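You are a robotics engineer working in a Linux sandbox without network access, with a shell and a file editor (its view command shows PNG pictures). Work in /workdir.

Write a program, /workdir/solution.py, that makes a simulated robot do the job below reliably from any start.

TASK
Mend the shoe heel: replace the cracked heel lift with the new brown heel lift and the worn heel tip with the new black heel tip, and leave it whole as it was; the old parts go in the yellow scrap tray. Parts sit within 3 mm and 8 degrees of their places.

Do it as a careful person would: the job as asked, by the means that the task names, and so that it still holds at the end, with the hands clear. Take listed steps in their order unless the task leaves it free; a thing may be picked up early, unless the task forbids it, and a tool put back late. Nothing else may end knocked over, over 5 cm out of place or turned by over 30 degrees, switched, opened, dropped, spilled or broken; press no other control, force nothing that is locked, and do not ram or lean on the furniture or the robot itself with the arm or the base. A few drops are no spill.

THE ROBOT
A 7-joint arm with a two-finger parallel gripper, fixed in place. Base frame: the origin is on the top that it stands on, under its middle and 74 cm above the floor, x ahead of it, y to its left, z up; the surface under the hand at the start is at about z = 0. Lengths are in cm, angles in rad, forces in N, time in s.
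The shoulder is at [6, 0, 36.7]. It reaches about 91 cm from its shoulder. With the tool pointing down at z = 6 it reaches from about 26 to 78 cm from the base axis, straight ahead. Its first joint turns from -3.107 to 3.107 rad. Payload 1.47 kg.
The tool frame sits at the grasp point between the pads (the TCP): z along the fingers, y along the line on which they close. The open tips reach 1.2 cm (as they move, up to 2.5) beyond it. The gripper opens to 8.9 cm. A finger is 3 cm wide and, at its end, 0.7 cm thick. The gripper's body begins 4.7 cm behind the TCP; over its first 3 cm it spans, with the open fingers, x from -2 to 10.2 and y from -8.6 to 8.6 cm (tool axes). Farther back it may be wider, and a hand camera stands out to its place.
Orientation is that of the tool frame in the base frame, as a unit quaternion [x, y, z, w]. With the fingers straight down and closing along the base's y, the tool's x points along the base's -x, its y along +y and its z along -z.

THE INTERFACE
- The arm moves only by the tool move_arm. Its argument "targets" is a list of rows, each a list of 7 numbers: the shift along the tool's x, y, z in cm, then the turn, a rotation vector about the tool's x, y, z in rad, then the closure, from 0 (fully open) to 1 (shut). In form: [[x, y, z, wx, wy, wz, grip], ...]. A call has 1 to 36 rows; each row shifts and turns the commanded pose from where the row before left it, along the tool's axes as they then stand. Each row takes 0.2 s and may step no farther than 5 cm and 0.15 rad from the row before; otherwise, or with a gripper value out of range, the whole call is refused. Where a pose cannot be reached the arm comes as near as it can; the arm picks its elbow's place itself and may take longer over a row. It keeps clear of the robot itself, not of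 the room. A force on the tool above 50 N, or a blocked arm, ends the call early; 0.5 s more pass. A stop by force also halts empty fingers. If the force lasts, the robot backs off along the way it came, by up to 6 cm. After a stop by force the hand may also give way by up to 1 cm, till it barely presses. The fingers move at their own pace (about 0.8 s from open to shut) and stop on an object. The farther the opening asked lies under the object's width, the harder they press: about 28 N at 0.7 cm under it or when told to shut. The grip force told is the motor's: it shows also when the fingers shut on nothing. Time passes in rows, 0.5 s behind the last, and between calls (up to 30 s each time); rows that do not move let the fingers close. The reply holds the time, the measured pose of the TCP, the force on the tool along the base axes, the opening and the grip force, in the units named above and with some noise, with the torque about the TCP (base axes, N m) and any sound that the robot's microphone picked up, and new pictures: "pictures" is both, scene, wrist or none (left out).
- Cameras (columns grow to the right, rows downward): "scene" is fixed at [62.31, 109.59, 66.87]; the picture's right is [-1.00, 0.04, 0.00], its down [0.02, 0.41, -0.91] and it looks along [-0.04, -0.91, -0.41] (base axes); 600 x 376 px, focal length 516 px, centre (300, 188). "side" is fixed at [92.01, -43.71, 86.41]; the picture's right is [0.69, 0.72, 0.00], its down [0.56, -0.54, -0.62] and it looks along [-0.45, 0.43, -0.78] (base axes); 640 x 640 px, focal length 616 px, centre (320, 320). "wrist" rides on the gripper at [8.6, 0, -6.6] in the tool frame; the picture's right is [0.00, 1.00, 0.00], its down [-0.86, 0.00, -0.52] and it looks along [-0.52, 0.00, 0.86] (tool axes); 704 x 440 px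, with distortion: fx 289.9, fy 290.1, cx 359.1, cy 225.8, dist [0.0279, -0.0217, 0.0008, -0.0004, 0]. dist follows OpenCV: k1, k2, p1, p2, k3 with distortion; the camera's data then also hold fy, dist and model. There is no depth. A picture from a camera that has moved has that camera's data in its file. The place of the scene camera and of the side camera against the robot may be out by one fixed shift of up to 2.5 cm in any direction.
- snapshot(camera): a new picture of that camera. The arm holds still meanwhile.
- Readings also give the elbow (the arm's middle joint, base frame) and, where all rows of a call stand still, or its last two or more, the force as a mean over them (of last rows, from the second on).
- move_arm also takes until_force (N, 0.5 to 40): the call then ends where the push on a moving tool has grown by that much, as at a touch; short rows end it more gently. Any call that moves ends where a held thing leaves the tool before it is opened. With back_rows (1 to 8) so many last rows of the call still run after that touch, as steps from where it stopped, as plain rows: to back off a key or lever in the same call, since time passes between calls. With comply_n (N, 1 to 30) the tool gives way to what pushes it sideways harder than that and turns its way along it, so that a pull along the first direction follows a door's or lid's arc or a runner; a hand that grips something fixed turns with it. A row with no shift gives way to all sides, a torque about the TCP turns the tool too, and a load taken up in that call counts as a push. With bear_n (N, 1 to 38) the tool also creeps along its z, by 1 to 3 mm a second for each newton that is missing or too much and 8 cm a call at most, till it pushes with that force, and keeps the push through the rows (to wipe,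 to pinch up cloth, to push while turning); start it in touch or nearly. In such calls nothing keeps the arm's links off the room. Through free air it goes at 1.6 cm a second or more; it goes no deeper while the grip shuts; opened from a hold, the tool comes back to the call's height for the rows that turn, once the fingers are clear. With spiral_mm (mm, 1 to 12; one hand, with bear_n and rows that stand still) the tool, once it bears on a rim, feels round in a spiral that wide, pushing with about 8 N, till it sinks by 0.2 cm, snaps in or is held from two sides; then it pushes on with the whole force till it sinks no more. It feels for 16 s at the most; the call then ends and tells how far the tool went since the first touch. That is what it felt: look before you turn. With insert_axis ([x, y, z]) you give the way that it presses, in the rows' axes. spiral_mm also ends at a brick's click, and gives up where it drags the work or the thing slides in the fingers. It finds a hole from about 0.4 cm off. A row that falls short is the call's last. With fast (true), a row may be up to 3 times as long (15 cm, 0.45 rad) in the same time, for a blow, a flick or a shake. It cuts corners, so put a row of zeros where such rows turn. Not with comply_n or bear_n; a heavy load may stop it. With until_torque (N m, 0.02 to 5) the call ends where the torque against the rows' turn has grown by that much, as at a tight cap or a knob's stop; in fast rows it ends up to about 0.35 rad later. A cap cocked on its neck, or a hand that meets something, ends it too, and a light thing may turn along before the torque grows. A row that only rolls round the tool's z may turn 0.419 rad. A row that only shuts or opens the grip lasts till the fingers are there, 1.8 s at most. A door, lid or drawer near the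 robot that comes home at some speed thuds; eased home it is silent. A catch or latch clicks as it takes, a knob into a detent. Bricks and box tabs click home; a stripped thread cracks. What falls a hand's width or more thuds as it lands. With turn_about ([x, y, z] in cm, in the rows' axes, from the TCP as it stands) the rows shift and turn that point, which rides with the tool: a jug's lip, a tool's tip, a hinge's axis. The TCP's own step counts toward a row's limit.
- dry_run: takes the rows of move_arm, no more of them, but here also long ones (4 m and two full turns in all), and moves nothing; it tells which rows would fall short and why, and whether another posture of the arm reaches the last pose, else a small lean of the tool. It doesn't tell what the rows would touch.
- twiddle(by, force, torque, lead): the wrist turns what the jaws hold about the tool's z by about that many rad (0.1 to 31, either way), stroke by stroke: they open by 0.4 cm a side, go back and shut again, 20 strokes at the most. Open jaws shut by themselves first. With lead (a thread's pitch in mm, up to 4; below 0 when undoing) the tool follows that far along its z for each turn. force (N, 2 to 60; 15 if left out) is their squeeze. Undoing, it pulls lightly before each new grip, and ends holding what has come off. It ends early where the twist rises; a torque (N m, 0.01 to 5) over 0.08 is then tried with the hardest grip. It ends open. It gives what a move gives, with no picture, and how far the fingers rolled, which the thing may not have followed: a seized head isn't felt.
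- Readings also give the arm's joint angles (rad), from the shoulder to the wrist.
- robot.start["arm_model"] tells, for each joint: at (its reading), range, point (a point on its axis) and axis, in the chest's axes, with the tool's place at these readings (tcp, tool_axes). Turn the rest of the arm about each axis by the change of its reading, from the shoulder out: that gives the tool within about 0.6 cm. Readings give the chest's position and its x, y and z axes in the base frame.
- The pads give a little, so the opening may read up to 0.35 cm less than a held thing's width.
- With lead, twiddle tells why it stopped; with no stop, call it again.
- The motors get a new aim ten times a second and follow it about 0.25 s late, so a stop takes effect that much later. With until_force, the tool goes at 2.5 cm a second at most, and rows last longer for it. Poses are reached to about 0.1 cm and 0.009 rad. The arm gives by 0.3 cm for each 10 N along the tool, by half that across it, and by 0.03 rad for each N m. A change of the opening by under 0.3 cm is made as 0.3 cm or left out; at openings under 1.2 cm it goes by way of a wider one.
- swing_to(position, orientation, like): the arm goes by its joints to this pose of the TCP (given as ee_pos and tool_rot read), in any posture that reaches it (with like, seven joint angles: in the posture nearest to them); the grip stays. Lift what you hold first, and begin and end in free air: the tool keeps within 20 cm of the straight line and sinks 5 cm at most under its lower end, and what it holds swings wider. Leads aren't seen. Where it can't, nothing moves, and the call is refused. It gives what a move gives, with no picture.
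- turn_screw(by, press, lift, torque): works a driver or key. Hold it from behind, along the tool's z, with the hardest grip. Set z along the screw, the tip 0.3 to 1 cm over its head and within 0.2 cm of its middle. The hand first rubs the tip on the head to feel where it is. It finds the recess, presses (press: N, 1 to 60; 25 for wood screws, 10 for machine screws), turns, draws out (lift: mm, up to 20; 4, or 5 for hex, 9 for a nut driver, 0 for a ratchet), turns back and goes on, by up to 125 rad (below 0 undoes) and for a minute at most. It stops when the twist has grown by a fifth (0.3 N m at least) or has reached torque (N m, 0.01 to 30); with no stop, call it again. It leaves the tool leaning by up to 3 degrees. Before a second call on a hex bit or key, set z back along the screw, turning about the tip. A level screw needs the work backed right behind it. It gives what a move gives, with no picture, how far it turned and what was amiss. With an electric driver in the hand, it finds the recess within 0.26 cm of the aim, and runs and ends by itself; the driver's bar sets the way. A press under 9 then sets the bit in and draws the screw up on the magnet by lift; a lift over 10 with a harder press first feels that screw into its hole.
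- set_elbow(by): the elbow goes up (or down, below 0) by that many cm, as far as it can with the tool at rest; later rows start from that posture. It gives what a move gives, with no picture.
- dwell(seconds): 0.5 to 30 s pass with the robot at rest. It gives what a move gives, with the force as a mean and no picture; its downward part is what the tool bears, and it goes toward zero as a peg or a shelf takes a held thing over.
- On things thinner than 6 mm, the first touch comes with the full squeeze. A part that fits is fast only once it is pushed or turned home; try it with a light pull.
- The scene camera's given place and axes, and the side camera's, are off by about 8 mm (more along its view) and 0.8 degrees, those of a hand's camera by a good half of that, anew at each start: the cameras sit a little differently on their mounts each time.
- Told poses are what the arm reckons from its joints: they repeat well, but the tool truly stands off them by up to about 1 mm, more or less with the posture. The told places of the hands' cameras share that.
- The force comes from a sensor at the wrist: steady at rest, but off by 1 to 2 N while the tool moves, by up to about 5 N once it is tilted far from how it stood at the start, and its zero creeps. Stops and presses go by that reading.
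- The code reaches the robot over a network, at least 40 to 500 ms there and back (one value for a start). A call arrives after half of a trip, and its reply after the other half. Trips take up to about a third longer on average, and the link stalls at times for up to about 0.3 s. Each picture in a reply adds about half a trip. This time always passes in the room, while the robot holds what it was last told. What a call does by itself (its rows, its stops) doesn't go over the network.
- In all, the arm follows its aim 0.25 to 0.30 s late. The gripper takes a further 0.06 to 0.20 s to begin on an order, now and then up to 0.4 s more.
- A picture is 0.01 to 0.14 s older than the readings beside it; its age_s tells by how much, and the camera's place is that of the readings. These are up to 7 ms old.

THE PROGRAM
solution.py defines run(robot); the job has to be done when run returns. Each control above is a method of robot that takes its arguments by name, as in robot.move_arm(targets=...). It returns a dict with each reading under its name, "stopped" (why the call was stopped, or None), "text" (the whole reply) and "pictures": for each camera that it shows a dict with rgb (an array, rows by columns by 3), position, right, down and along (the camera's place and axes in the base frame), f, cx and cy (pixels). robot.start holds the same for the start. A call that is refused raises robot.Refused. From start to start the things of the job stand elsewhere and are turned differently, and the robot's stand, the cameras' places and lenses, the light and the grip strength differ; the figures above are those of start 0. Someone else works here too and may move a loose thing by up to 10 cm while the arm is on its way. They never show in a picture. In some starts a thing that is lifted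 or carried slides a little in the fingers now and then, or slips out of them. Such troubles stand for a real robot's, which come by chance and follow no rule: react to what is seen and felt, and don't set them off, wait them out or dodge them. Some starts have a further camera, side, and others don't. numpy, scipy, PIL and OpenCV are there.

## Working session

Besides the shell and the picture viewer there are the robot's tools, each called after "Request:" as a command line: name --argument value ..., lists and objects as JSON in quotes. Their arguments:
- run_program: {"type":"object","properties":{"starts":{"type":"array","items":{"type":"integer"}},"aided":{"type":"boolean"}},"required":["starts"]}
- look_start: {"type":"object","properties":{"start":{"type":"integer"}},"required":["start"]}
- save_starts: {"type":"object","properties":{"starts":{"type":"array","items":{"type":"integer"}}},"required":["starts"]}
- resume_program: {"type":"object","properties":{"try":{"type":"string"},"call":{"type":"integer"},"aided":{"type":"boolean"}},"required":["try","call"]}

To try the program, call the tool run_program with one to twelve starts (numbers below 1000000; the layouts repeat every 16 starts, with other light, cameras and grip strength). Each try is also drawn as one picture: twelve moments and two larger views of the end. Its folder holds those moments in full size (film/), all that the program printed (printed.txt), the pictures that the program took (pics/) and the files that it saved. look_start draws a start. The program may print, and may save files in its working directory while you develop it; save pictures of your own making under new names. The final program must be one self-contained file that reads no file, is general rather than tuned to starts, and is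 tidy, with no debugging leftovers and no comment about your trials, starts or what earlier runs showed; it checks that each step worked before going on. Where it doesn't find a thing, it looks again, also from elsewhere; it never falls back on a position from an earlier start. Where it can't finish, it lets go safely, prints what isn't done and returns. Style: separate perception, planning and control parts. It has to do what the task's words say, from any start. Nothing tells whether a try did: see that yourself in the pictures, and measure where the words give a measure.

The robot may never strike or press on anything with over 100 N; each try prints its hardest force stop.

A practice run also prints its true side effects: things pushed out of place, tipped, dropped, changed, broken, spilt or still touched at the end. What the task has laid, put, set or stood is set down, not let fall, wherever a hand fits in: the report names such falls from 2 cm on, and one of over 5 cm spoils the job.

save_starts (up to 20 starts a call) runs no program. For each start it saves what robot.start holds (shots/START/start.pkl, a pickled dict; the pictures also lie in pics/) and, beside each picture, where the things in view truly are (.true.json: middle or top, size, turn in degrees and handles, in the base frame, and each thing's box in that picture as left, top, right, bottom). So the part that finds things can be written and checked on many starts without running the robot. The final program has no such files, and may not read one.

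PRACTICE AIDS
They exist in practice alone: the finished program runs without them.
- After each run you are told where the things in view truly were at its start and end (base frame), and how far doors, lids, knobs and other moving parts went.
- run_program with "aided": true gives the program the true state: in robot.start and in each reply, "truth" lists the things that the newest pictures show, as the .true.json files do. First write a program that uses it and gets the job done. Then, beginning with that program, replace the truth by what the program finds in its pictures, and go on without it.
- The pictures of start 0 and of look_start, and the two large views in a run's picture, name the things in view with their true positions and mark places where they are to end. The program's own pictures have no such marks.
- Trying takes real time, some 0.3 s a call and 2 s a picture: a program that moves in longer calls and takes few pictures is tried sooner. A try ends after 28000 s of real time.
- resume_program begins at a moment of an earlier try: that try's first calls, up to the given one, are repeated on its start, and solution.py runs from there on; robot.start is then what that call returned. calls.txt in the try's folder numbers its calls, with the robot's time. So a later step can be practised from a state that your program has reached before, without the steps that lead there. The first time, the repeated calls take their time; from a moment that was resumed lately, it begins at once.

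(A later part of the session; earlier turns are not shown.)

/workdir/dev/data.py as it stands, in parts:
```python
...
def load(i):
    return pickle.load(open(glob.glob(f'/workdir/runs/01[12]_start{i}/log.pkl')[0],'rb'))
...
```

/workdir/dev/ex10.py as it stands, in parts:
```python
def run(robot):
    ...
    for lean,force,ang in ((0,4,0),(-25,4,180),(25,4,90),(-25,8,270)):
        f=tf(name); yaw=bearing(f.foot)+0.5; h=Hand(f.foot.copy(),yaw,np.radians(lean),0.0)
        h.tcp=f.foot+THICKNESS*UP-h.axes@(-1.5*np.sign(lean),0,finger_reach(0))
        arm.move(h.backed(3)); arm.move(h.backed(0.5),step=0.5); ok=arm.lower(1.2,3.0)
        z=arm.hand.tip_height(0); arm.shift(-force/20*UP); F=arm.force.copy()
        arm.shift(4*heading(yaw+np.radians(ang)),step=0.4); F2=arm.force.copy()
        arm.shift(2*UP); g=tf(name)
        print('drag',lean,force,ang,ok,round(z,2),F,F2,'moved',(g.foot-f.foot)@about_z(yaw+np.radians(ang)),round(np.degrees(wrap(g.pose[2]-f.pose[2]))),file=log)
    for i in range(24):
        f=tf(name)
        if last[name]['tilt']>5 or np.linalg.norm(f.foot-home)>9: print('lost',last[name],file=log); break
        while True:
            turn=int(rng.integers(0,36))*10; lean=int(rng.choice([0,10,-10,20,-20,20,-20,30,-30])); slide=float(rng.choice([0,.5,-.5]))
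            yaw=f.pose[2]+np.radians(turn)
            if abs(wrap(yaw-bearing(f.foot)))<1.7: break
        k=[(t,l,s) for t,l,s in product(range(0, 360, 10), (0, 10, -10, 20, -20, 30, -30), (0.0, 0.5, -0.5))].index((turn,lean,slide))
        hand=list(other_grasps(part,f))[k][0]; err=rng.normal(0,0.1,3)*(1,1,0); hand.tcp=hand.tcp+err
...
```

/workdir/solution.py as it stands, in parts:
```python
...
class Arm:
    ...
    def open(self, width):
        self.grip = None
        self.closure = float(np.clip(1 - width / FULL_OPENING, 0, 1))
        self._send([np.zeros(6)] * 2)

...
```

Request:
run_program --starts '[0,4,10,12,13,16,28,29]' --aided true

```text
start 0: the program ran to its end; ended at 487 s after 286 calls; force stops 0; side effects: none; picture: runs/017_start0/film.png
truly, at the start (base frame, cm): beige heel lift middle [57.2, -4.9, 10.1], turned 135.0 degrees; brown heel lift middle [57.0, 5.2, 0.5], turned -22.0 degrees; cream heel lift middle [57.2, -4.9, 11.9], turned 135.0 degrees; black heel tip middle [40.9, 20.0, 0.5], turned -127.0 degrees; cracked heel lift middle [57.2, -4.9, 11.0], turned 135.0 degrees; worn heel tip middle [57.2, -4.9, 12.8], turned 135.0 degrees; heel scrap top [41.5, -3.0, 0.4], turned 135.0 degrees; leaflet middle [31.4, -36.1, 13.3], turned 122.0 degrees; yellow scrap tray middle [41.5, -3.0, 1.3], turned 135.0 degrees
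truly, at the end (base frame, cm): beige heel lift middle [57.2, -4.9, 10.1], turned 135.0 degrees; brown heel lift middle [57.0, 5.2, 0.5], turned -22.0 degrees; cream heel lift middle [57.2, -4.9, 11.9], turned 135.0 degrees; black heel tip middle [45.0, 21.5, 0.5], turned -149.0 degrees; cracked heel lift middle [57.2, -4.9, 11.0], turned 135.0 degrees; worn heel tip middle [57.2, -4.9, 12.8], turned 135.0 degrees; heel scrap top [41.5, -3.0, 0.4], turned 135.0 degrees; yellow scrap tray middle [41.5, -3.0, 1.3], turned 135.0 degrees

start 4: the program ran to its end; ended at 500 s after 289 calls; force stops 0; side effects: none; picture: runs/017_start4/film.png
truly, at the start (base frame, cm): beige heel lift middle [67.8, -1.3, 10.1], turned 135.0 degrees; brown heel lift middle [61.6, 13.3, 0.5], turned 98.0 degrees; cream heel lift middle [67.8, -1.3, 11.9], turned 135.0 degrees; black heel tip middle [52.3, 23.2, 0.5], turned 94.0 degrees; cracked heel lift middle [67.8, -1.3, 11.0], turned 135.0 degrees; worn heel tip middle [67.8, -1.4, 12.8], turned 135.0 degrees; heel scrap top [51.0, 1.0, 0.4], turned 119.0 degrees; leaflet middle [42.4, -24.5, 13.3], turned 127.0 degrees; yellow scrap tray middle [51.0, 1.0, 1.3], turned 119.0 degrees
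truly, at the end (base frame, cm): beige heel lift middle [67.8, -1.3, 10.1], turned 135.0 degrees; brown heel lift middle [61.6, 13.3, 0.5], turned 98.0 degrees; cream heel lift middle [67.8, -1.3, 11.9], turned 135.0 degrees; black heel tip middle [54.2, 22.6, 0.5], turned 100.0 degrees; cracked heel lift middle [67.8, -1.3, 11.0], turned 135.0 degrees; worn heel tip middle [67.8, -1.4, 12.8], turned 135.0 degrees; heel scrap top [51.0, 1.0, 0.4], turned 119.0 degrees; yellow scrap tray middle [51.0, 1.0, 1.3], turned 119.0 degrees

start 10: the program ran to its end; ended at 563 s after 292 calls; force stops 0; side effects: none; picture: runs/017_start10/film.png
truly, at the start (base frame, cm): beige heel lift middle [53.7, -8.4, 10.1], turned 135.0 degrees; brown heel lift middle [53.4, 2.6, 0.5], turned 29.0 degrees; cream heel lift middle [53.7, -8.4, 11.9], turned 135.0 degrees; black heel tip middle [40.7, 13.0, 0.5], turned 1.0 degrees; cracked heel lift middle [53.7, -8.4, 11.0], turned 135.0 degrees; worn heel tip middle [53.7, -8.4, 12.8], turned 135.0 degrees; heel scrap top [37.1, -5.7, 0.4], turned 109.0 degrees; yellow scrap tray middle [37.1, -5.7, 1.3], turned 109.0 degrees; leaflet middle [29.8, -36.4, 13.3], turned 150.0 degrees
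truly, at the end (base frame, cm): beige heel lift middle [53.7, -8.4, 10.1], turned 135.0 degrees; brown heel lift middle [53.4, 2.6, 0.5], turned 29.0 degrees; cream heel lift middle [53.7, -8.4, 11.9], turned 135.0 degrees; black heel tip middle [41.8, 13.6, 0.5], turned -9.0 degrees; cracked heel lift middle [53.7, -8.4, 11.0], turned 135.0 degrees; worn heel tip middle [53.7, -8.4, 12.8], turned 135.0 degrees; heel scrap top [37.1, -5.7, 0.4], turned 109.0 degrees; yellow scrap tray middle [37.1, -5.7, 1.3], turned 109.0 degrees

start 12: the program ran to its end; ended at 511 s after 292 calls; force stops 0; side effects: none; picture: runs/017_start12/film.png
truly, at the start (base frame, cm): beige heel lift middle [71.3, -4.9, 10.1], turned 135.0 degrees; brown heel lift middle [59.5, 17.5, 0.5], turned -77.0 degrees; cream heel lift middle [71.4, -4.9, 11.9], turned 135.0 degrees; black heel tip middle [63.6, -18.9, 0.5], turned 114.0 degrees; cracked heel lift middle [71.3, -4.9, 11.0], turned 135.0 degrees; worn heel tip middle [71.4, -4.9, 12.8], turned 135.0 degrees; heel scrap top [53.7, 0.8, 0.4], turned 147.0 degrees; leaflet middle [36.4, -23.0, 13.3], turned 124.0 degrees
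truly, at the end (base frame, cm): beige heel lift middle [71.3, -4.9, 10.1], turned 135.0 degrees; brown heel lift middle [55.9, 20.5, 0.5], turned -69.0 degrees; cream heel lift middle [71.4, -4.9, 11.9], turned 135.0 degrees; black heel tip middle [63.6, -18.9, 0.5], turned 114.0 degrees; cracked heel lift middle [71.3, -4.9, 11.0], turned 135.0 degrees; worn heel tip middle [71.4, -4.9, 12.8], turned 135.0 degrees; heel scrap top [53.7, 0.8, 0.4], turned 147.0 degrees; yellow scrap tray middle [53.7, 0.8, 1.3], turned 147.0 degrees

start 13: the program ran to its end; ended at 534 s after 289 calls; force stops 0; side effects: none; picture: runs/017_start13/film.png
truly, at the start (base frame, cm): beige heel lift middle [64.3, -4.9, 10.1], turned 135.0 degrees; brown heel lift middle [40.7, 7.1, 0.5], turned 109.0 degrees; cream heel lift middle [64.3, -4.9, 11.9], turned 135.0 degrees; black heel tip middle [60.5, 4.4, 0.5], turned 115.0 degrees; cracked heel lift middle [64.3, -4.9, 11.0], turned 135.0 degrees; worn heel tip middle [64.3, -4.9, 12.8], turned 135.0 degrees; heel scrap top [49.4, -7.2, 0.4], turned 119.0 degrees; yellow scrap tray middle [49.4, -7.2, 1.3], turned 119.0 degrees
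truly, at the end (base frame, cm): beige heel lift middle [64.3, -4.9, 10.1], turned 135.0 degrees; brown heel lift middle [41.5, 8.1, 0.5], turned 114.0 degrees; cream heel lift middle [64.3, -4.9, 11.9], turned 135.0 degrees; black heel tip middle [60.5, 4.4, 0.5], turned 115.0 degrees; cracked heel lift middle [64.3, -4.9, 11.0], turned 135.0 degrees; worn heel tip middle [64.3, -4.9, 12.8], turned 135.0 degrees; heel scrap top [49.4, -7.2, 0.4], turned 119.0 degrees; yellow scrap tray middle [49.4, -7.2, 1.3], turned 119.0 degrees; leaflet middle [40.7, -36.0, 13.3], turned 151.0 degrees

start 16: the program ran to its end; ended at 432 s after 235 calls; force stops 1, the hardest at 61 N; side effects: none; picture: runs/017_start16/film.png
truly, at the start (base frame, cm): beige heel lift middle [57.2, -4.9, 10.1], turned 135.0 degrees; brown heel lift middle [57.0, 5.2, 0.5], turned -22.0 degrees; cream heel lift middle [57.2, -4.9, 11.9], turned 135.0 degrees; black heel tip middle [40.9, 20.0, 0.5], turned -127.0 degrees; cracked heel lift middle [57.2, -4.9, 11.0], turned 135.0 degrees; worn heel tip middle [57.2, -4.9, 12.8], turned 135.0 degrees; heel scrap top [41.5, -3.0, 0.4], turned 135.0 degrees; yellow scrap tray middle [41.5, -3.0, 1.3], turned 135.0 degrees; leaflet middle [31.4, -36.1, 13.3], turned 122.0 degrees
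truly, at the end (base frame, cm): beige heel lift middle [57.2, -4.9, 10.1], turned 135.0 degrees; brown heel lift middle [57.0, 5.2, 0.5], turned -22.0 degrees; cream heel lift middle [57.2, -4.9, 11.9], turned 135.0 degrees; black heel tip middle [36.7, 16.0, 0.5], turned -138.0 degrees; cracked heel lift middle [57.2, -4.9, 11.0], turned 135.0 degrees; worn heel tip middle [57.2, -4.9, 12.8], turned 135.0 degrees; heel scrap top [41.5, -3.0, 0.4], turned 135.0 degrees; yellow scrap tray middle [41.5, -3.0, 1.3], turned 135.0 degrees

start 28: the program ran to its end; ended at 482 s after 274 calls; force stops 0; side effects: none; picture: runs/017_start28/film.png
truly, at the start (base frame, cm): beige heel lift middle [71.3, -4.9, 10.1], turned 135.0 degrees; brown heel lift middle [59.5, 17.5, 0.5], turned -77.0 degrees; cream heel lift middle [71.4, -4.9, 11.9], turned 135.0 degrees; black heel tip middle [63.6, -18.9, 0.5], turned 114.0 degrees; cracked heel lift middle [71.3, -4.9, 11.0], turned 135.0 degrees; worn heel tip middle [71.4, -4.9, 12.8], turned 135.0 degrees; heel scrap top [53.7, 0.8, 0.4], turned 147.0 degrees; leaflet middle [36.4, -23.0, 13.3], turned 124.0 degrees
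truly, at the end (base frame, cm): beige heel lift middle [71.3, -4.9, 10.1], turned 135.0 degrees; brown heel lift middle [63.1, 19.9, 0.5], turned -111.0 degrees; cream heel lift middle [71.4, -4.9, 11.9], turned 135.0 degrees; black heel tip middle [63.6, -18.9, 0.5], turned 114.0 degrees; cracked heel lift middle [71.3, -4.9, 11.0], turned 135.0 degrees; worn heel tip middle [71.4, -4.9, 12.8], turned 135.0 degrees; heel scrap top [53.7, 0.8, 0.4], turned 147.0 degrees; yellow scrap tray middle [53.7, 0.8, 1.3], turned 147.0 degrees

start 29: the program ran to its end; ended at 473 s after 289 calls; force stops 1, the hardest at 50 N; side effects: none; picture: runs/017_start29/film.png
truly, at the start (base frame, cm): beige heel lift middle [64.3, -4.9, 10.1], turned 135.0 degrees; brown heel lift middle [40.7, 7.1, 0.5], turned 109.0 degrees; cream heel lift middle [64.3, -4.9, 11.9], turned 135.0 degrees; black heel tip middle [60.5, 4.4, 0.5], turned 115.0 degrees; cracked heel lift middle [64.3, -4.9, 11.0], turned 135.0 degrees; worn heel tip middle [64.3, -4.9, 12.8], turned 135.0 degrees; heel scrap top [49.4, -7.2, 0.4], turned 119.0 degrees; yellow scrap tray middle [49.4, -7.2, 1.3], turned 119.0 degrees; leaflet middle [40.7, -36.0, 13.3], turned 151.0 degrees
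truly, at the end (base frame, cm): beige heel lift middle [64.3, -4.9, 10.1], turned 135.0 degrees; brown heel lift middle [42.0, 3.0, 0.5], turned 105.0 degrees; cream heel lift middle [64.3, -4.9, 11.9], turned 135.0 degrees; black heel tip middle [60.5, 4.4, 0.5], turned 115.0 degrees; cracked heel lift middle [64.3, -4.9, 11.0], turned 135.0 degrees; worn heel tip middle [64.3, -4.9, 12.8], turned 135.0 degrees; heel scrap top [49.4, -7.2, 0.4], turned 119.0 degrees; yellow scrap tray middle [49.4, -7.2, 1.3], turned 119.0 degrees; leaflet middle [40.7, -36.0, 13.3], turned 151.0 degrees
```

```bash
cd /workdir; cp dev/keep016.py solution.py; cat runs/017_start*/exp.txt | grep drag | sort | cut -c1-120; cat runs/017_start*/exp.txt | grep lost | cut -c1-200; python - <<'E'
import glob,collections
R=[l.split() for f in glob.glob('/workdir/runs/017_start*/exp.txt') for l in open(f) if l.startswith('pinch')]
T=collections.defaultdict(list)
for r in R:
    turn=int(r[2]); off=abs((turn+45)%90-45); T[(abs(int(r[3])),off)].append(r[5])
for k in sorted(T): print(k,sum(x=='OK' for x in T[k]),'/',len(T[k]),end='; ')
print()
for r in sorted(R,key=lambda r:(abs(int(r[3])),int(r[2]))):
    if r[5]!='OK' or int(r[15])>6: print(' '.join(r[1:]))
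E
```

```text
drag -25 4 180 True 0.87 [-1.1 -0.1  5.4] [1.4 3.2 5.6] moved [2.01 0.09 0.  ] 0
drag -25 4 180 True 0.87 [-1.2 -0.4  4.1] [1.8 1.9 3.9] moved [1.69 0.16 0.  ] 0
drag -25 4 180 True 0.88 [-1.3 -0.5  4.8] [0.9 2.8 4.4] moved [2.1  0.16 0.  ] 0
drag -25 4 180 True 0.89 [ 0.  -0.7  3.8] [-0.1  1.2  3.9] moved [ 4.04 -0.04  0.  ] 0
drag -25 4 180 True 0.89 [-1.  -0.8  5.2] [1.6 3.2 5.2] moved [ 1.56 -0.04  0.  ] 0
drag -25 4 180 True 0.89 [-2.4 -0.8  6.2] [0.3 0.8 5.1] moved [3.89 0.06 0.  ] 0
drag -25 4 180 True 0.9 [-1.7 -0.3  5.8] [-0.3  1.7  5.1] moved [ 3.82 -0.    0.  ] 0
drag -25 4 180 True 0.91 [-1.  -0.3  3.6] [0.9 0.8 3.4] moved [3.97 0.04 0.  ] 0
drag -25 8 270 True 0.86 [-2.5 -1.  11.3] [-6.2  3.1 11.2] moved [ 3.18 -0.04  0.  ] -1
drag -25 8 270 True 0.87 [-2.7 -1.2  9.5] [-3.1  2.   7.5] moved [2.99 0.13 0.  ] -1
drag -25 8 270 True 0.88 [-4.1 -1.2 13.3] [-3.   2.3 11.7] moved [3.96 0.21 0.  ] 0
drag -25 8 270 True 0.89 [-3.  -1.4 12.7] [-2.2  1.6 10.7] moved [3.96 0.23 0.  ] 0
drag -25 8 270 True 0.89 [-3.6 -0.3  8.1] [-3.2  1.7  7.6] moved [ 2.41 -0.26  0.  ] -1
drag -25 8 270 True 0.9 [-1.8 -0.8  7.6] [-1.3  1.9  6. ] moved [ 3.91 -0.    0.  ] 0
drag -25 8 270 True 0.9 [-2.5 -1.4 10.1] [-5.9  3.6 10.9] moved [2.86 0.02 0.  ] -1
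drag -25 8 270 True 0.91 [-2.2 -0.5  7.5] [-1.3  1.6  7.2] moved [ 3.91 -0.01  0.  ] 0
drag 0 4 0 False 0.2 [0.  0.2 0.1] [ 0.2 -0.3  0.2] moved [-4.16  3.9   0.  ] -1
drag 0 4 0 True 0.87 [-1.1 -1.8  3. ] [-2.1 -2.4  5.4] moved [2.66 0.02 0.  ] 1
drag 0 4 0 True 0.88 [-1.3 -0.4  4.8] [-2.4 -2.6  6.6] moved [2.92 0.03 0.  ] 1
drag 0 4 0 True 0.88 [-1.3 -0.5  5.2] [-2.  -3.2  7.3] moved [3.26 0.04 0.  ] 1
drag 0 4 0 True 0.88 [-1.5 -0.5  5.5] [-0.7 -0.5  5.2] moved [ 4.05 -0.02  0.  ] 0
drag 0 4 0 True 0.9 [-1.  -0.3  3.9] [-0.3 -0.8  3.2] moved [ 4.03 -0.05  0.  ] 0
drag 0 4 0 True 0.91 [-2.  -0.1  6. ] [-1.6 -1.   5.9] moved [ 3.98 -0.09  0.  ] 0
drag 0 4 0 True 0.93 [-1.  -0.3  3.8] [-1.  -0.7  2.9] moved [ 4.03 -0.05  0.  ] 0
drag 25 4 90 True 0.87 [-1.2 -0.5  4.6] [ 2.3 -1.6  4.5] moved [ 2.22 -0.06  0.  ] 0
drag 25 4 90 True 0.88 [-0.7 -0.1  5.4] [ 3.1 -2.2  5.9] moved [ 2.16 -0.1   0.  ] 0
drag 25 4 90 True 0.88 [-0.9 -0.5  4.7] [ 2.2 -1.6  4.2] moved [ 1.91 -0.11  0.  ] 1
drag 25 4 90 True 0.88 [-1.  -0.3  6.6] [ 1.8 -0.5  5.5] moved [ 3.91 -0.01  0.  ] 0
drag 25 4 90 True 0.89 [-0.9 -0.2  4.6] [ 1.5 -1.9  4.1] moved [ 2.3  -0.13  0.  ] -1
drag 25 4 90 True 0.9 [-1.1 -0.3  3.8] [ 1.  -1.3  3.2] moved [3.96 0.03 0.  ] 0
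drag 25 4 90 True 0.92 [-0.2 -0.4  5.6] [ 1.6 -1.2  5.1] moved [ 4.06 -0.14  0.  ] 0
drag 25 4 90 True 0.92 [0.  0.2 3.8] [ 1.1 -0.7  3.9] moved [3.96 0.03 0.  ] 0
(0, 0) 4 / 4; (0, 10) 7 / 9; (0, 20) 2 / 3; (0, 30) 7 / 7; (0, 40) 1 / 3; (10, 0) 3 / 3; (10, 10) 9 / 10; (10, 20) 7 / 8; (10, 30) 5 / 7; (10, 40) 5 / 8; (20, 0) 10 / 10; (20, 10) 19 / 22; (20, 20) 9 / 18; (20, 30) 10 / 17; (20, 40) 11 / 16; (30, 0) 7 / 7; (30, 10) 10 / 10; (30, 20) 7 / 10; (30, 30) 5 / 10; (30, 40) 3 / 10; 
black 80 0 0.5 shut w 5.10 o 0.0 dz -0.01 touched 1.08 tilt 0 moved 0.00 turned 0
black 140 0 -0.5 shut w 5.46 o 0.0 dz -0.02 touched 1.03 tilt 0 moved 0.00 turned 0
black 160 0 0.5 shut w 5.18 o 0.0 dz 0.15 touched 0.97 tilt 0 moved 1.33 turned 2
black 230 0 0.5 shut w 5.49 o 0.0 dz -0.02 touched 3.29 tilt 0 moved 0.00 turned 0
brown 350 0 0.0 shut w 5.28 o 0.0 dz 0.05 touched 2.31 tilt 0 moved 0.00 turned 0
brown 30 -10 0.0 shut w 5.80 o 0.0 dz -0.02 touched 6.17 tilt 0 moved 0.00 turned 0
black 100 -10 0.0 shut w 5.10 o 0.0 dz -0.03 touched 2.53 tilt 0 moved 0.00 turned 0
brown 130 -10 -0.5 shut w 5.94 o 0.0 dz 0.00 touched 2.50 tilt 0 moved 0.00 turned 0
brown 150 10 -0.5 lift w 5.80 o 5.89 dz 0.08 touched 0.03 tilt 0 moved 0.36 turned -3
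black 230 10 0.5 shut w 5.49 o 0.0 dz 0.08 touched 2.55 tilt 0 moved 0.00 turned 0
black 230 -10 0.5 shut w 5.49 o 0.0 dz -0.01 touched 4.61 tilt 0 moved 0.00 turned 0
black 340 -10 0.0 shut w 5.18 o 0.0 dz 0.78 touched -0.03 tilt 0 moved 2.09 turned -2
brown 40 20 -0.5 shut w 5.91 o 0.0 dz -0.01 touched 3.63 tilt 0 moved 0.00 turned 0
black 70 20 0.0 lift w 5.32 o 4.31 dz 0.60 touched -0.01 tilt 0 moved 1.00 turned -2
black 70 -20 -0.5 shut w 5.32 o 0.0 dz -0.01 touched 6.29 tilt 0 moved 0.00 turned 0
brown 70 20 0.5 lift w 5.77 o 5.12 dz 0.50 touched 0.01 tilt 0 moved 0.57 turned -7
black 80 -20 0.5 shut w 5.10 o 0.0 dz -0.01 touched 2.51 tilt 0 moved 0.00 turned 0
black 80 -20 0.5 shut w 5.10 o 0.0 dz 0.01 touched 3.73 tilt 0 moved 0.00 turned 0
brown 110 -20 0.0 shut w 5.77 o 0.0 dz -0.04 touched 2.44 tilt 0 moved 0.00 turned 0
black 120 -20 -0.5 shut w 5.45 o 0.0 dz 0.00 touched 7.87 tilt 0 moved 0.00 turned 0
brown 120 -20 0.5 lift w 5.91 o 4.65 dz 0.74 touched 0.00 tilt 0 moved 0.32 turned 0
brown 150 20 0.0 lift w 5.80 o 4.83 dz 0.56 touched 0.03 tilt 0 moved 2.43 turned -2
black 200 20 0.5 shut w 5.18 o 0.0 dz -0.01 touched 2.38 tilt 0 moved 0.00 turned 0
black 200 20 0.5 shut w 5.18 o 0.0 dz -0.02 touched 5.46 tilt 0 moved 0.00 turned 0
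black 210 20 0.5 shut w 5.37 o 0.0 dz -0.01 touched 6.15 tilt 0 moved 0.00 turned 0
brown 210 20 0.5 lift w 5.80 o 5.24 dz 0.34 touched 0.02 tilt 0 moved 0.92 turned 6
brown 210 20 0.5 lift w 5.80 o 5.4 dz 0.27 touched -0.02 tilt 0 moved 0.28 turned 6
black 220 20 0.0 shut w 5.46 o 0.0 dz -0.04 touched 5.58 tilt 0 moved 0.00 turned 0
black 220 -20 -0.5 shut w 5.46 o 0.0 dz -0.01 touched 7.68 tilt 0 moved 0.00 turned 0
brown 220 -20 0.5 lift w 5.91 o 5.91 dz 0.18 touched -0.01 tilt 0 moved 1.72 turned 1
black 230 -20 0.0 shut w 5.49 o 0.0 dz 0.00 touched 7.06 tilt 0 moved 0.00 turned 0
black 250 -20 -0.5 lift w 5.32 o 4.79 dz 0.21 touched 0.01 tilt 0 moved 0.73 turned -2
brown 280 20 -0.5 lift w 5.47 o 5.11 dz 0.12 touched -0.01 tilt 0 moved 1.12 turned -7
black 290 20 0.5 lift w 5.32 o 4.67 dz 0.38 touched -0.02 tilt 0 moved 0.64 turned 5
brown 290 20 -0.5 lift w 5.77 o 5.21 dz 0.16 touched -0.00 tilt 0 moved 0.85 turned 0
black 300 20 0.0 lift w 5.45 o 4.52 dz 0.47 touched -0.01 tilt 0 moved 0.71 turned 3
brown 50 -30 0.0 shut w 5.94 o 0.0 dz -0.03 touched 4.61 tilt 0 moved 0.00 turned 0
brown 50 30 0.0 shut w 5.94 o 0.0 dz 1.03 touched 0.05 tilt 0 moved 2.97 turned -5
brown 70 30 0.0 lift w 5.77 o 5.12 dz 0.46 touched 0.03 tilt 0 moved 1.84 turned -10
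black 110 -30 0.5 shut w 5.32 o 0.0 dz 0.00 touched 7.21 tilt 0 moved 0.00 turned 0
black 140 30 -0.5 shut w 5.46 o 0.0 dz 0.87 touched -0.01 tilt 0 moved 0.92 turned -8
black 200 -30 0.0 shut w 5.18 o 0.0 dz -0.01 touched 3.35 tilt 0 moved 0.00 turned 0
brown 210 30 -0.5 lift w 5.80 o 4.88 dz 0.35 touched -0.01 tilt 0 moved 0.81 turned 5
brown 210 30 0.0 lift w 5.80 o 5.05 dz 0.32 touched -0.02 tilt 0 moved 0.89 turned 9
brown 220 30 0.0 lift w 5.91 o 5.08 dz 0.46 touched -0.00 tilt 0 moved 3.02 turned 9
black 230 -30 0.5 shut w 5.49 o 0.0 dz 0.87 touched -0.01 tilt 0 moved 2.20 turned -2
brown 230 30 -0.5 lift w 5.94 o 4.13 dz 0.74 touched 0.01 tilt 0 moved 1.33 turned 4
brown 230 -30 0.5 shut w 5.94 o 0.0 dz 1.02 touched -0.03 tilt 0 moved 0.72 turned -3
brown 240 -30 -0.5 lift w 5.91 o 5.56 dz 0.29 touched 0.00 tilt 0 moved 1.00 turned -5
brown 240 -30 0.0 lift w 5.91 o 5.37 dz 0.34 touched -0.01 tilt 0 moved 0.32 turned -4
brown 330 -30 0.5 lift w 5.80 o 3.08 dz 0.83 touched -0.00 tilt 0 moved 1.02 turned -4
```

```bash
cd /workdir; for f in runs/017_start*/exp.txt; do echo $f $(grep pinch $f | awk '{printf "%s ", ($14>0.5)? "["$3","$4","$14"]":"."}'); done; head -c 600 runs/017_start16/calls.txt; grep -n -i 'force\b.*stop\|above 50\|blocked\|out of reach' runs/017_start*/calls.txt | cut -c1-220 | head
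```

```text
runs/017_start0/exp.txt . . . . . . . . . . . . [200,20,2.38] . . . . . . . . . . .
runs/017_start10/exp.txt . . . . . . . . . . . . . . . . . . . . . . . .
runs/017_start12/exp.txt . . . . . . . . . . . . . . . . . . . . . . . .
runs/017_start13/exp.txt . . . . . . . . [350,0,2.31] . . . . . . . . . . . . . . .
runs/017_start16/exp.txt . . . . [80,-20,2.51] [80,0,1.08] [100,-10,2.53] [230,0,3.29] . [160,0,0.97] . [140,0,1.03] [230,10,2.55] [80,-20,3.73] [200,-30,3.35] [230,-10,4.61] [220,20,5.58] [230,-20,7.06] [200,20,5.46] [110,-30,7.21] [70,-20,6.29] [220,-20,7.68] [120,-20,7.87] [210,20,6.15]
runs/017_start28/exp.txt . . . . . [110,-20,2.44] [50,-30,4.61] [30,-10,6.17] [40,20,3.63] . . . . [130,-10,2.50] . . . . . . . . . .
runs/017_start29/exp.txt . . . . . . . . . . . . . . . . . . . . . . . .
runs/017_start4/exp.txt . . . . . . . . . . . . . . . . . . . . . . . .
1 6.7 s move_arm
2 7.0 s snapshot
3 9.1 s move_arm
4 11.2 s move_arm
5 13.2 s move_arm
6 16.7 s move_arm
7 17.9 s move_arm
8 20.9 s move_arm
9 22.1 s move_arm
10 23.9 s move_arm
11 26.2 s move_arm
12 28.8 s move_arm
13 30.0 s move_arm
14 33.1 s move_arm
15 34.3 s move_arm
16 36.8 s move_arm
17 39.0 s move_arm
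18 41.4 s move_arm
19 42.6 s move_arm
20 45.6 s move_arm
21 46.9 s move_arm
22 49.3 s move_arm
23 51.6 s move_arm
24 54.0 s move_arm
25 55.2 s move_arm
26 58.2 s move_arm
27 59.4 s move_arm
28 61.5 s move_arm
29 63.9 s move_arm
30 65.9 s move_arm
31 68.5 s move_arm
32 69.8 s move_arm
33 7
```

View /workdir/runs/017_start16/film.png

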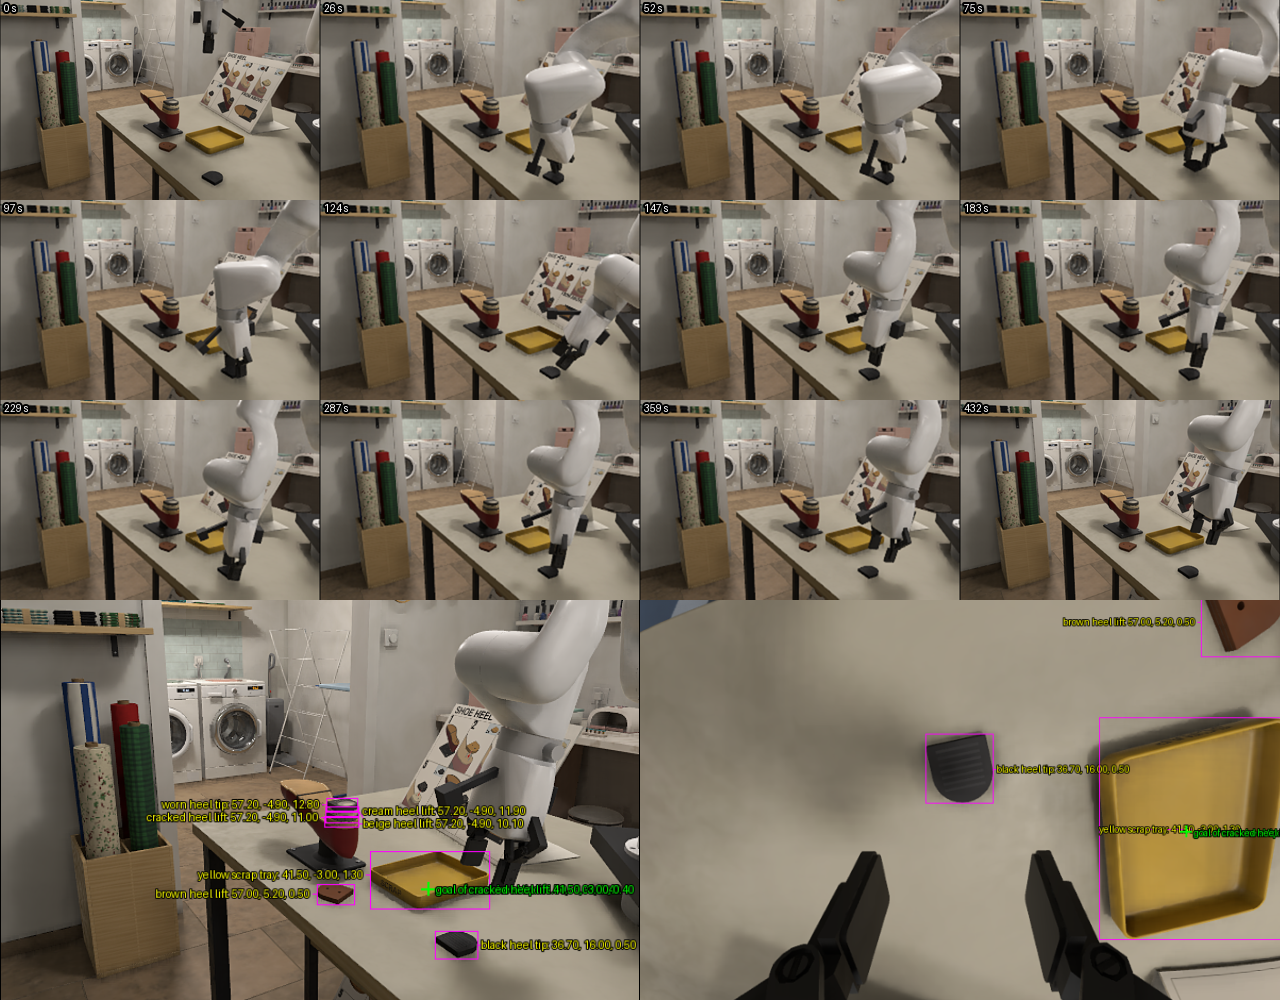

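```bash
cd /workdir; cat > dev/rec.py <<'E'

import pickle as _pk
_run=run
class _Rec:
    def __init__(s,robot): s._r=robot; s.start=robot.start; s.Refused=robot.Refused; s.calls=[]
    def __getattr__(s,n):
        f=getattr(s._r,n)
        def g(**k):
            r=f(**k); s.calls.append((n,k,r)); return r
        return g
def run(robot):
    rec=_Rec(robot)
    try: _run(rec)
    finally: _pk.dump((robot.start,rec.calls),open('calls.pkl','wb'))
E
sed 's/range(24)/range(14)/' dev/ex10.py > /tmp/e.py; cat src/p[1-6]*.py /tmp/e.py dev/rec.py > solution.py; python - <<'E'
import pickle
s=pickle.load(open('/workdir/shots/0/start.pkl','rb')); print(s['arm_model'])
E
```

```text
{'at': [-0.51382, -0.02217, 0.01728, 2.05687, 0.00087, 1.10654, 2.64452], 'range': [[-3.05433, 3.05433], [-2.02458, 2.05949], [-3.05433, 3.05433], [-0.05236, 3.15905], [-3.05433, 3.05433], [-1.65806, 3.10669], [-3.05433, 3.05433]], 'point': [[6.0, 0.0, 0.0], [6.0, 0.0, 0.0], [5.43, 0.32, 29.3], [10.05, -2.18, 29.41], [40.03, -18.43, 21.02], [40.03, -18.43, 21.02], [46.71, -22.05, 11.32]], 'axis': [[0.0, 0.0, 1.0], [0.4915, 0.8709, 0.0], [-0.0193, 0.0109, 0.9998], [0.4763, 0.8793, -0.0004], [0.7863, -0.4261, -0.4474], [0.4767, 0.8791, 0.0004], [0.0005, 0.0002, -1.0]], 'slides': [False, False, False, False, False, False, False], 'tcp': [46.72, -22.04, -3.66], 'tool_axes': [[-1.0, -0.0002, -0.0005], [-0.0002, 1.0, 0.0002], [0.0005, 0.0002, -1.0]]}
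```

Request:
run_program --starts '[16,28]' --aided true

```text
start 16: the program ran to its end; ended at 350 s after 182 calls; force stops 1, the hardest at 53 N; side effects: none; picture: runs/018_start16/film.png
truly, at the start (base frame, cm): beige heel lift middle [57.2, -4.9, 10.1], turned 135.0 degrees; brown heel lift middle [57.0, 5.2, 0.5], turned -22.0 degrees; cream heel lift middle [57.2, -4.9, 11.9], turned 135.0 degrees; black heel tip middle [40.9, 20.0, 0.5], turned -127.0 degrees; cracked heel lift middle [57.2, -4.9, 11.0], turned 135.0 degrees; worn heel tip middle [57.2, -4.9, 12.8], turned 135.0 degrees; heel scrap top [41.5, -3.0, 0.4], turned 135.0 degrees; yellow scrap tray middle [41.5, -3.0, 1.3], turned 135.0 degrees; leaflet middle [31.4, -36.1, 13.3], turned 122.0 degrees
truly, at the end (base frame, cm): beige heel lift middle [57.2, -4.9, 10.1], turned 135.0 degrees; brown heel lift middle [57.0, 5.2, 0.5], turned -22.0 degrees; cream heel lift middle [57.2, -4.9, 11.9], turned 135.0 degrees; black heel tip middle [45.0, 21.3, 0.5], turned -141.0 degrees; cracked heel lift middle [57.2, -4.9, 11.0], turned 135.0 degrees; worn heel tip middle [57.2, -4.9, 12.8], turned 135.0 degrees; heel scrap top [41.5, -3.0, 0.4], turned 135.0 degrees; yellow scrap tray middle [41.5, -3.0, 1.3], turned 135.0 degrees

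start 28: the program ran to its end; ended at 115 s after 61 calls; force stops 0; side effects: none; picture: runs/018_start28/film.png
truly, at the start (base frame, cm): beige heel lift middle [71.3, -4.9, 10.1], turned 135.0 degrees; brown heel lift middle [59.5, 17.5, 0.5], turned -77.0 degrees; cream heel lift middle [71.4, -4.9, 11.9], turned 135.0 degrees; black heel tip middle [63.6, -18.9, 0.5], turned 114.0 degrees; cracked heel lift middle [71.3, -4.9, 11.0], turned 135.0 degrees; worn heel tip middle [71.4, -4.9, 12.8], turned 135.0 degrees; heel scrap top [53.7, 0.8, 0.4], turned 147.0 degrees; leaflet middle [36.4, -23.0, 13.3], turned 124.0 degrees
truly, at the end (base frame, cm): beige heel lift middle [71.3, -4.9, 10.1], turned 135.0 degrees; brown heel lift middle [50.2, 22.9, 0.5], turned -71.0 degrees; cream heel lift middle [71.4, -4.9, 11.9], turned 135.0 degrees; black heel tip middle [63.6, -18.9, 0.5], turned 114.0 degrees; cracked heel lift middle [71.3, -4.9, 11.0], turned 135.0 degrees; worn heel tip middle [71.4, -4.9, 12.8], turned 135.0 degrees; heel scrap top [53.7, 0.8, 0.4], turned 147.0 degrees; yellow scrap tray middle [53.7, 0.8, 1.3], turned 147.0 degrees; leaflet middle [36.4, -23.0, 13.3], turned 124.0 degrees
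```

```bash
cd /workdir; cp dev/keep016.py solution.py; cat > dev/trouble.py <<'E'
import pickle,glob,sys,numpy as np
for path in sorted(glob.glob('/workdir/runs/'+sys.argv[1])):
    st,calls=pickle.load(open(path+'/calls.pkl','rb')); J=np.array([r['joint angles'] for n,k,r in calls if 'joint angles' in r]); n_=0
    print(path.split('/')[-1],'j3 max',np.abs(J[:,2]).max().round(2),'j4 min',J[:,3].min().round(2),'j5 max',np.abs(J[:,4]).max().round(2),'j6 min',J[:,5].min().round(2),'j7 max',np.abs(J[:,6]).max().round(2))
    for k,(n,kw,r) in enumerate(calls):
        L=[l[:170] for l in r.get('text','').splitlines() if l.startswith(('out of reach','stopped','the arm','kept')) and 'on the row' not in l and 'left the tool' not in l]
        if L and n_<int(sys.argv[2]): n_+=1; print('  ',k+1,len(kw.get('targets',[])),r['ee_pos'],r['joint angles'],L)
E
python dev/trouble.py '018*' 8; grep -v drag runs/018_start28/exp.txt | cut -c1-200; python dev/trouble.py '01[56]*' 2
```

```text
018_start16 j3 max 2.7 j4 min 1.91 j5 max 2.77 j6 min 0.14 j7 max 2.35
   66 2 [42.36, 20.78, 2.93] [-1.587, -0.829, 2.417, 2.318, 2.681, 0.222, -1.723] ['stopped in row 1: the force on the tool passed its limit at 53 N (the readings are from after the stop); the commanded pose is now the measured one']
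018_start28 j3 max 1.58 j4 min 1.38 j5 max 0.76 j6 min -0.32 j7 max 0.97
pinch brown 160 -30 0.0 OK w 5.59 o 5.32 dz 0.06 touched 0.04 tilt 0 moved 0.32 turned -5
pinch brown 170 20 0.5 OK w 5.28 o 5.12 dz 0.04 touched 0.02 tilt 0 moved 0.14 turned -2
pinch brown 130 20 -0.5 lift w 5.94 o 3.12 dz 1.12 touched 0.06 tilt 0 moved 2.33 turned 13
lost {'name': 'brown heel lift', 'centre': [50.2, 22.9, 0.5], 'size': [5.2, 5.0, 0.9], 'yaw': -71.0, 'tilt': 0, 'foot_top_z': [0.0, 0.9]}
015_start32 j3 max 0.68 j4 min 1.88 j5 max 0.62 j6 min 0.04 j7 max 2.9
015_start33 j3 max 0.98 j4 min 1.43 j5 max 1.11 j6 min 0.02 j7 max 2.87
015_start34 j3 max 2.74 j4 min 1.31 j5 max 1.64 j6 min 0.11 j7 max 2.96
015_start35 j3 max 0.79 j4 min 1.57 j5 max 0.63 j6 min -0.04 j7 max 2.89
015_start36 j3 max 0.86 j4 min 1.44 j5 max 0.64 j6 min 0.24 j7 max 2.83
015_start37 j3 max 0.94 j4 min 1.44 j5 max 0.91 j6 min 0.23 j7 max 2.82
015_start38 j3 max 1.14 j4 min 1.79 j5 max 1.02 j6 min 0.04 j7 max 2.94
015_start39 j3 max 0.76 j4 min 1.1 j5 max 1.09 j6 min -0.39 j7 max 2.66
015_start40 j3 max 1.09 j4 min 1.54 j5 max 0.87 j6 min 0.17 j7 max 2.88
015_start41 j3 max 1.85 j4 min 1.83 j5 max 1.4 j6 min -0.06 j7 max 2.85
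015_start42 j3 max 1.43 j4 min 2.01 j5 max 1.28 j6 min -0.03 j7 max 2.98
015_start43 j3 max 0.74 j4 min 1.4 j5 max 0.74 j6 min 0.15 j7 max 2.78
016_start44 j3 max 0.98 j4 min 1.12 j5 max 0.54 j6 min 0.26 j7 max 2.81
016_start45 j3 max 0.67 j4 min 1.47 j5 max 0.52 j6 min -0.06 j7 max 2.73
016_start46 j3 max 1.21 j4 min 0.81 j5 max 1.83 j6 min -0.06 j7 max 2.71
016_start47 j3 max 0.52 j4 min -0.08 j5 max 0.52 j6 min 0.12 j7 max 2.8
   119 10 [67.56, 32.27, 16.55] [0.661, 1.358, -0.047, 0.393, -0.45, 1.564, -1.215] ['out of reach, approached as far as the arm can: row 8 (row 8: the arm is stretched; short by 1.0 cm and 0.0 rad)']
   121 3 [67.32, 32.45, 17.08] [0.7, 1.307, -0.183, 0.48, -0.323, 1.524, -1.227] ['out of reach, approached as far as the arm can: row 1 (row 1: the arm is stretched; short by 0.7 cm and 0.0 rad)']
016_start48 j3 max 0.75 j4 min 1.89 j5 max 0.66 j6 min 0.04 j7 max 2.88
016_start49 j3 max 0.78 j4 min 1.43 j5 max 0.9 j6 min 0.02 j7 max 2.78
016_start50 j3 max 0.74 j4 min 1.38 j5 max 0.64 j6 min -0.02 j7 max 2.62
016_start51 j3 max 0.65 j4 min 1.6 j5 max 0.57 j6 min 0.17 j7 max 2.91
016_start52 j3 max 0.55 j4 min 1.39 j5 max 0.47 j6 min 0.25 j7 max 2.69
016_start53 j3 max 0.95 j4 min 1.41 j5 max 0.9 j6 min 0.22 j7 max 2.82
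016_start55 j3 max 2.2 j4 min 0.85 j5 max 1.54 j6 min 0.02 j7 max 2.98
016_start56 j3 max 1.2 j4 min 1.55 j5 max 0.86 j6 min 0.11 j7 max 2.97
```

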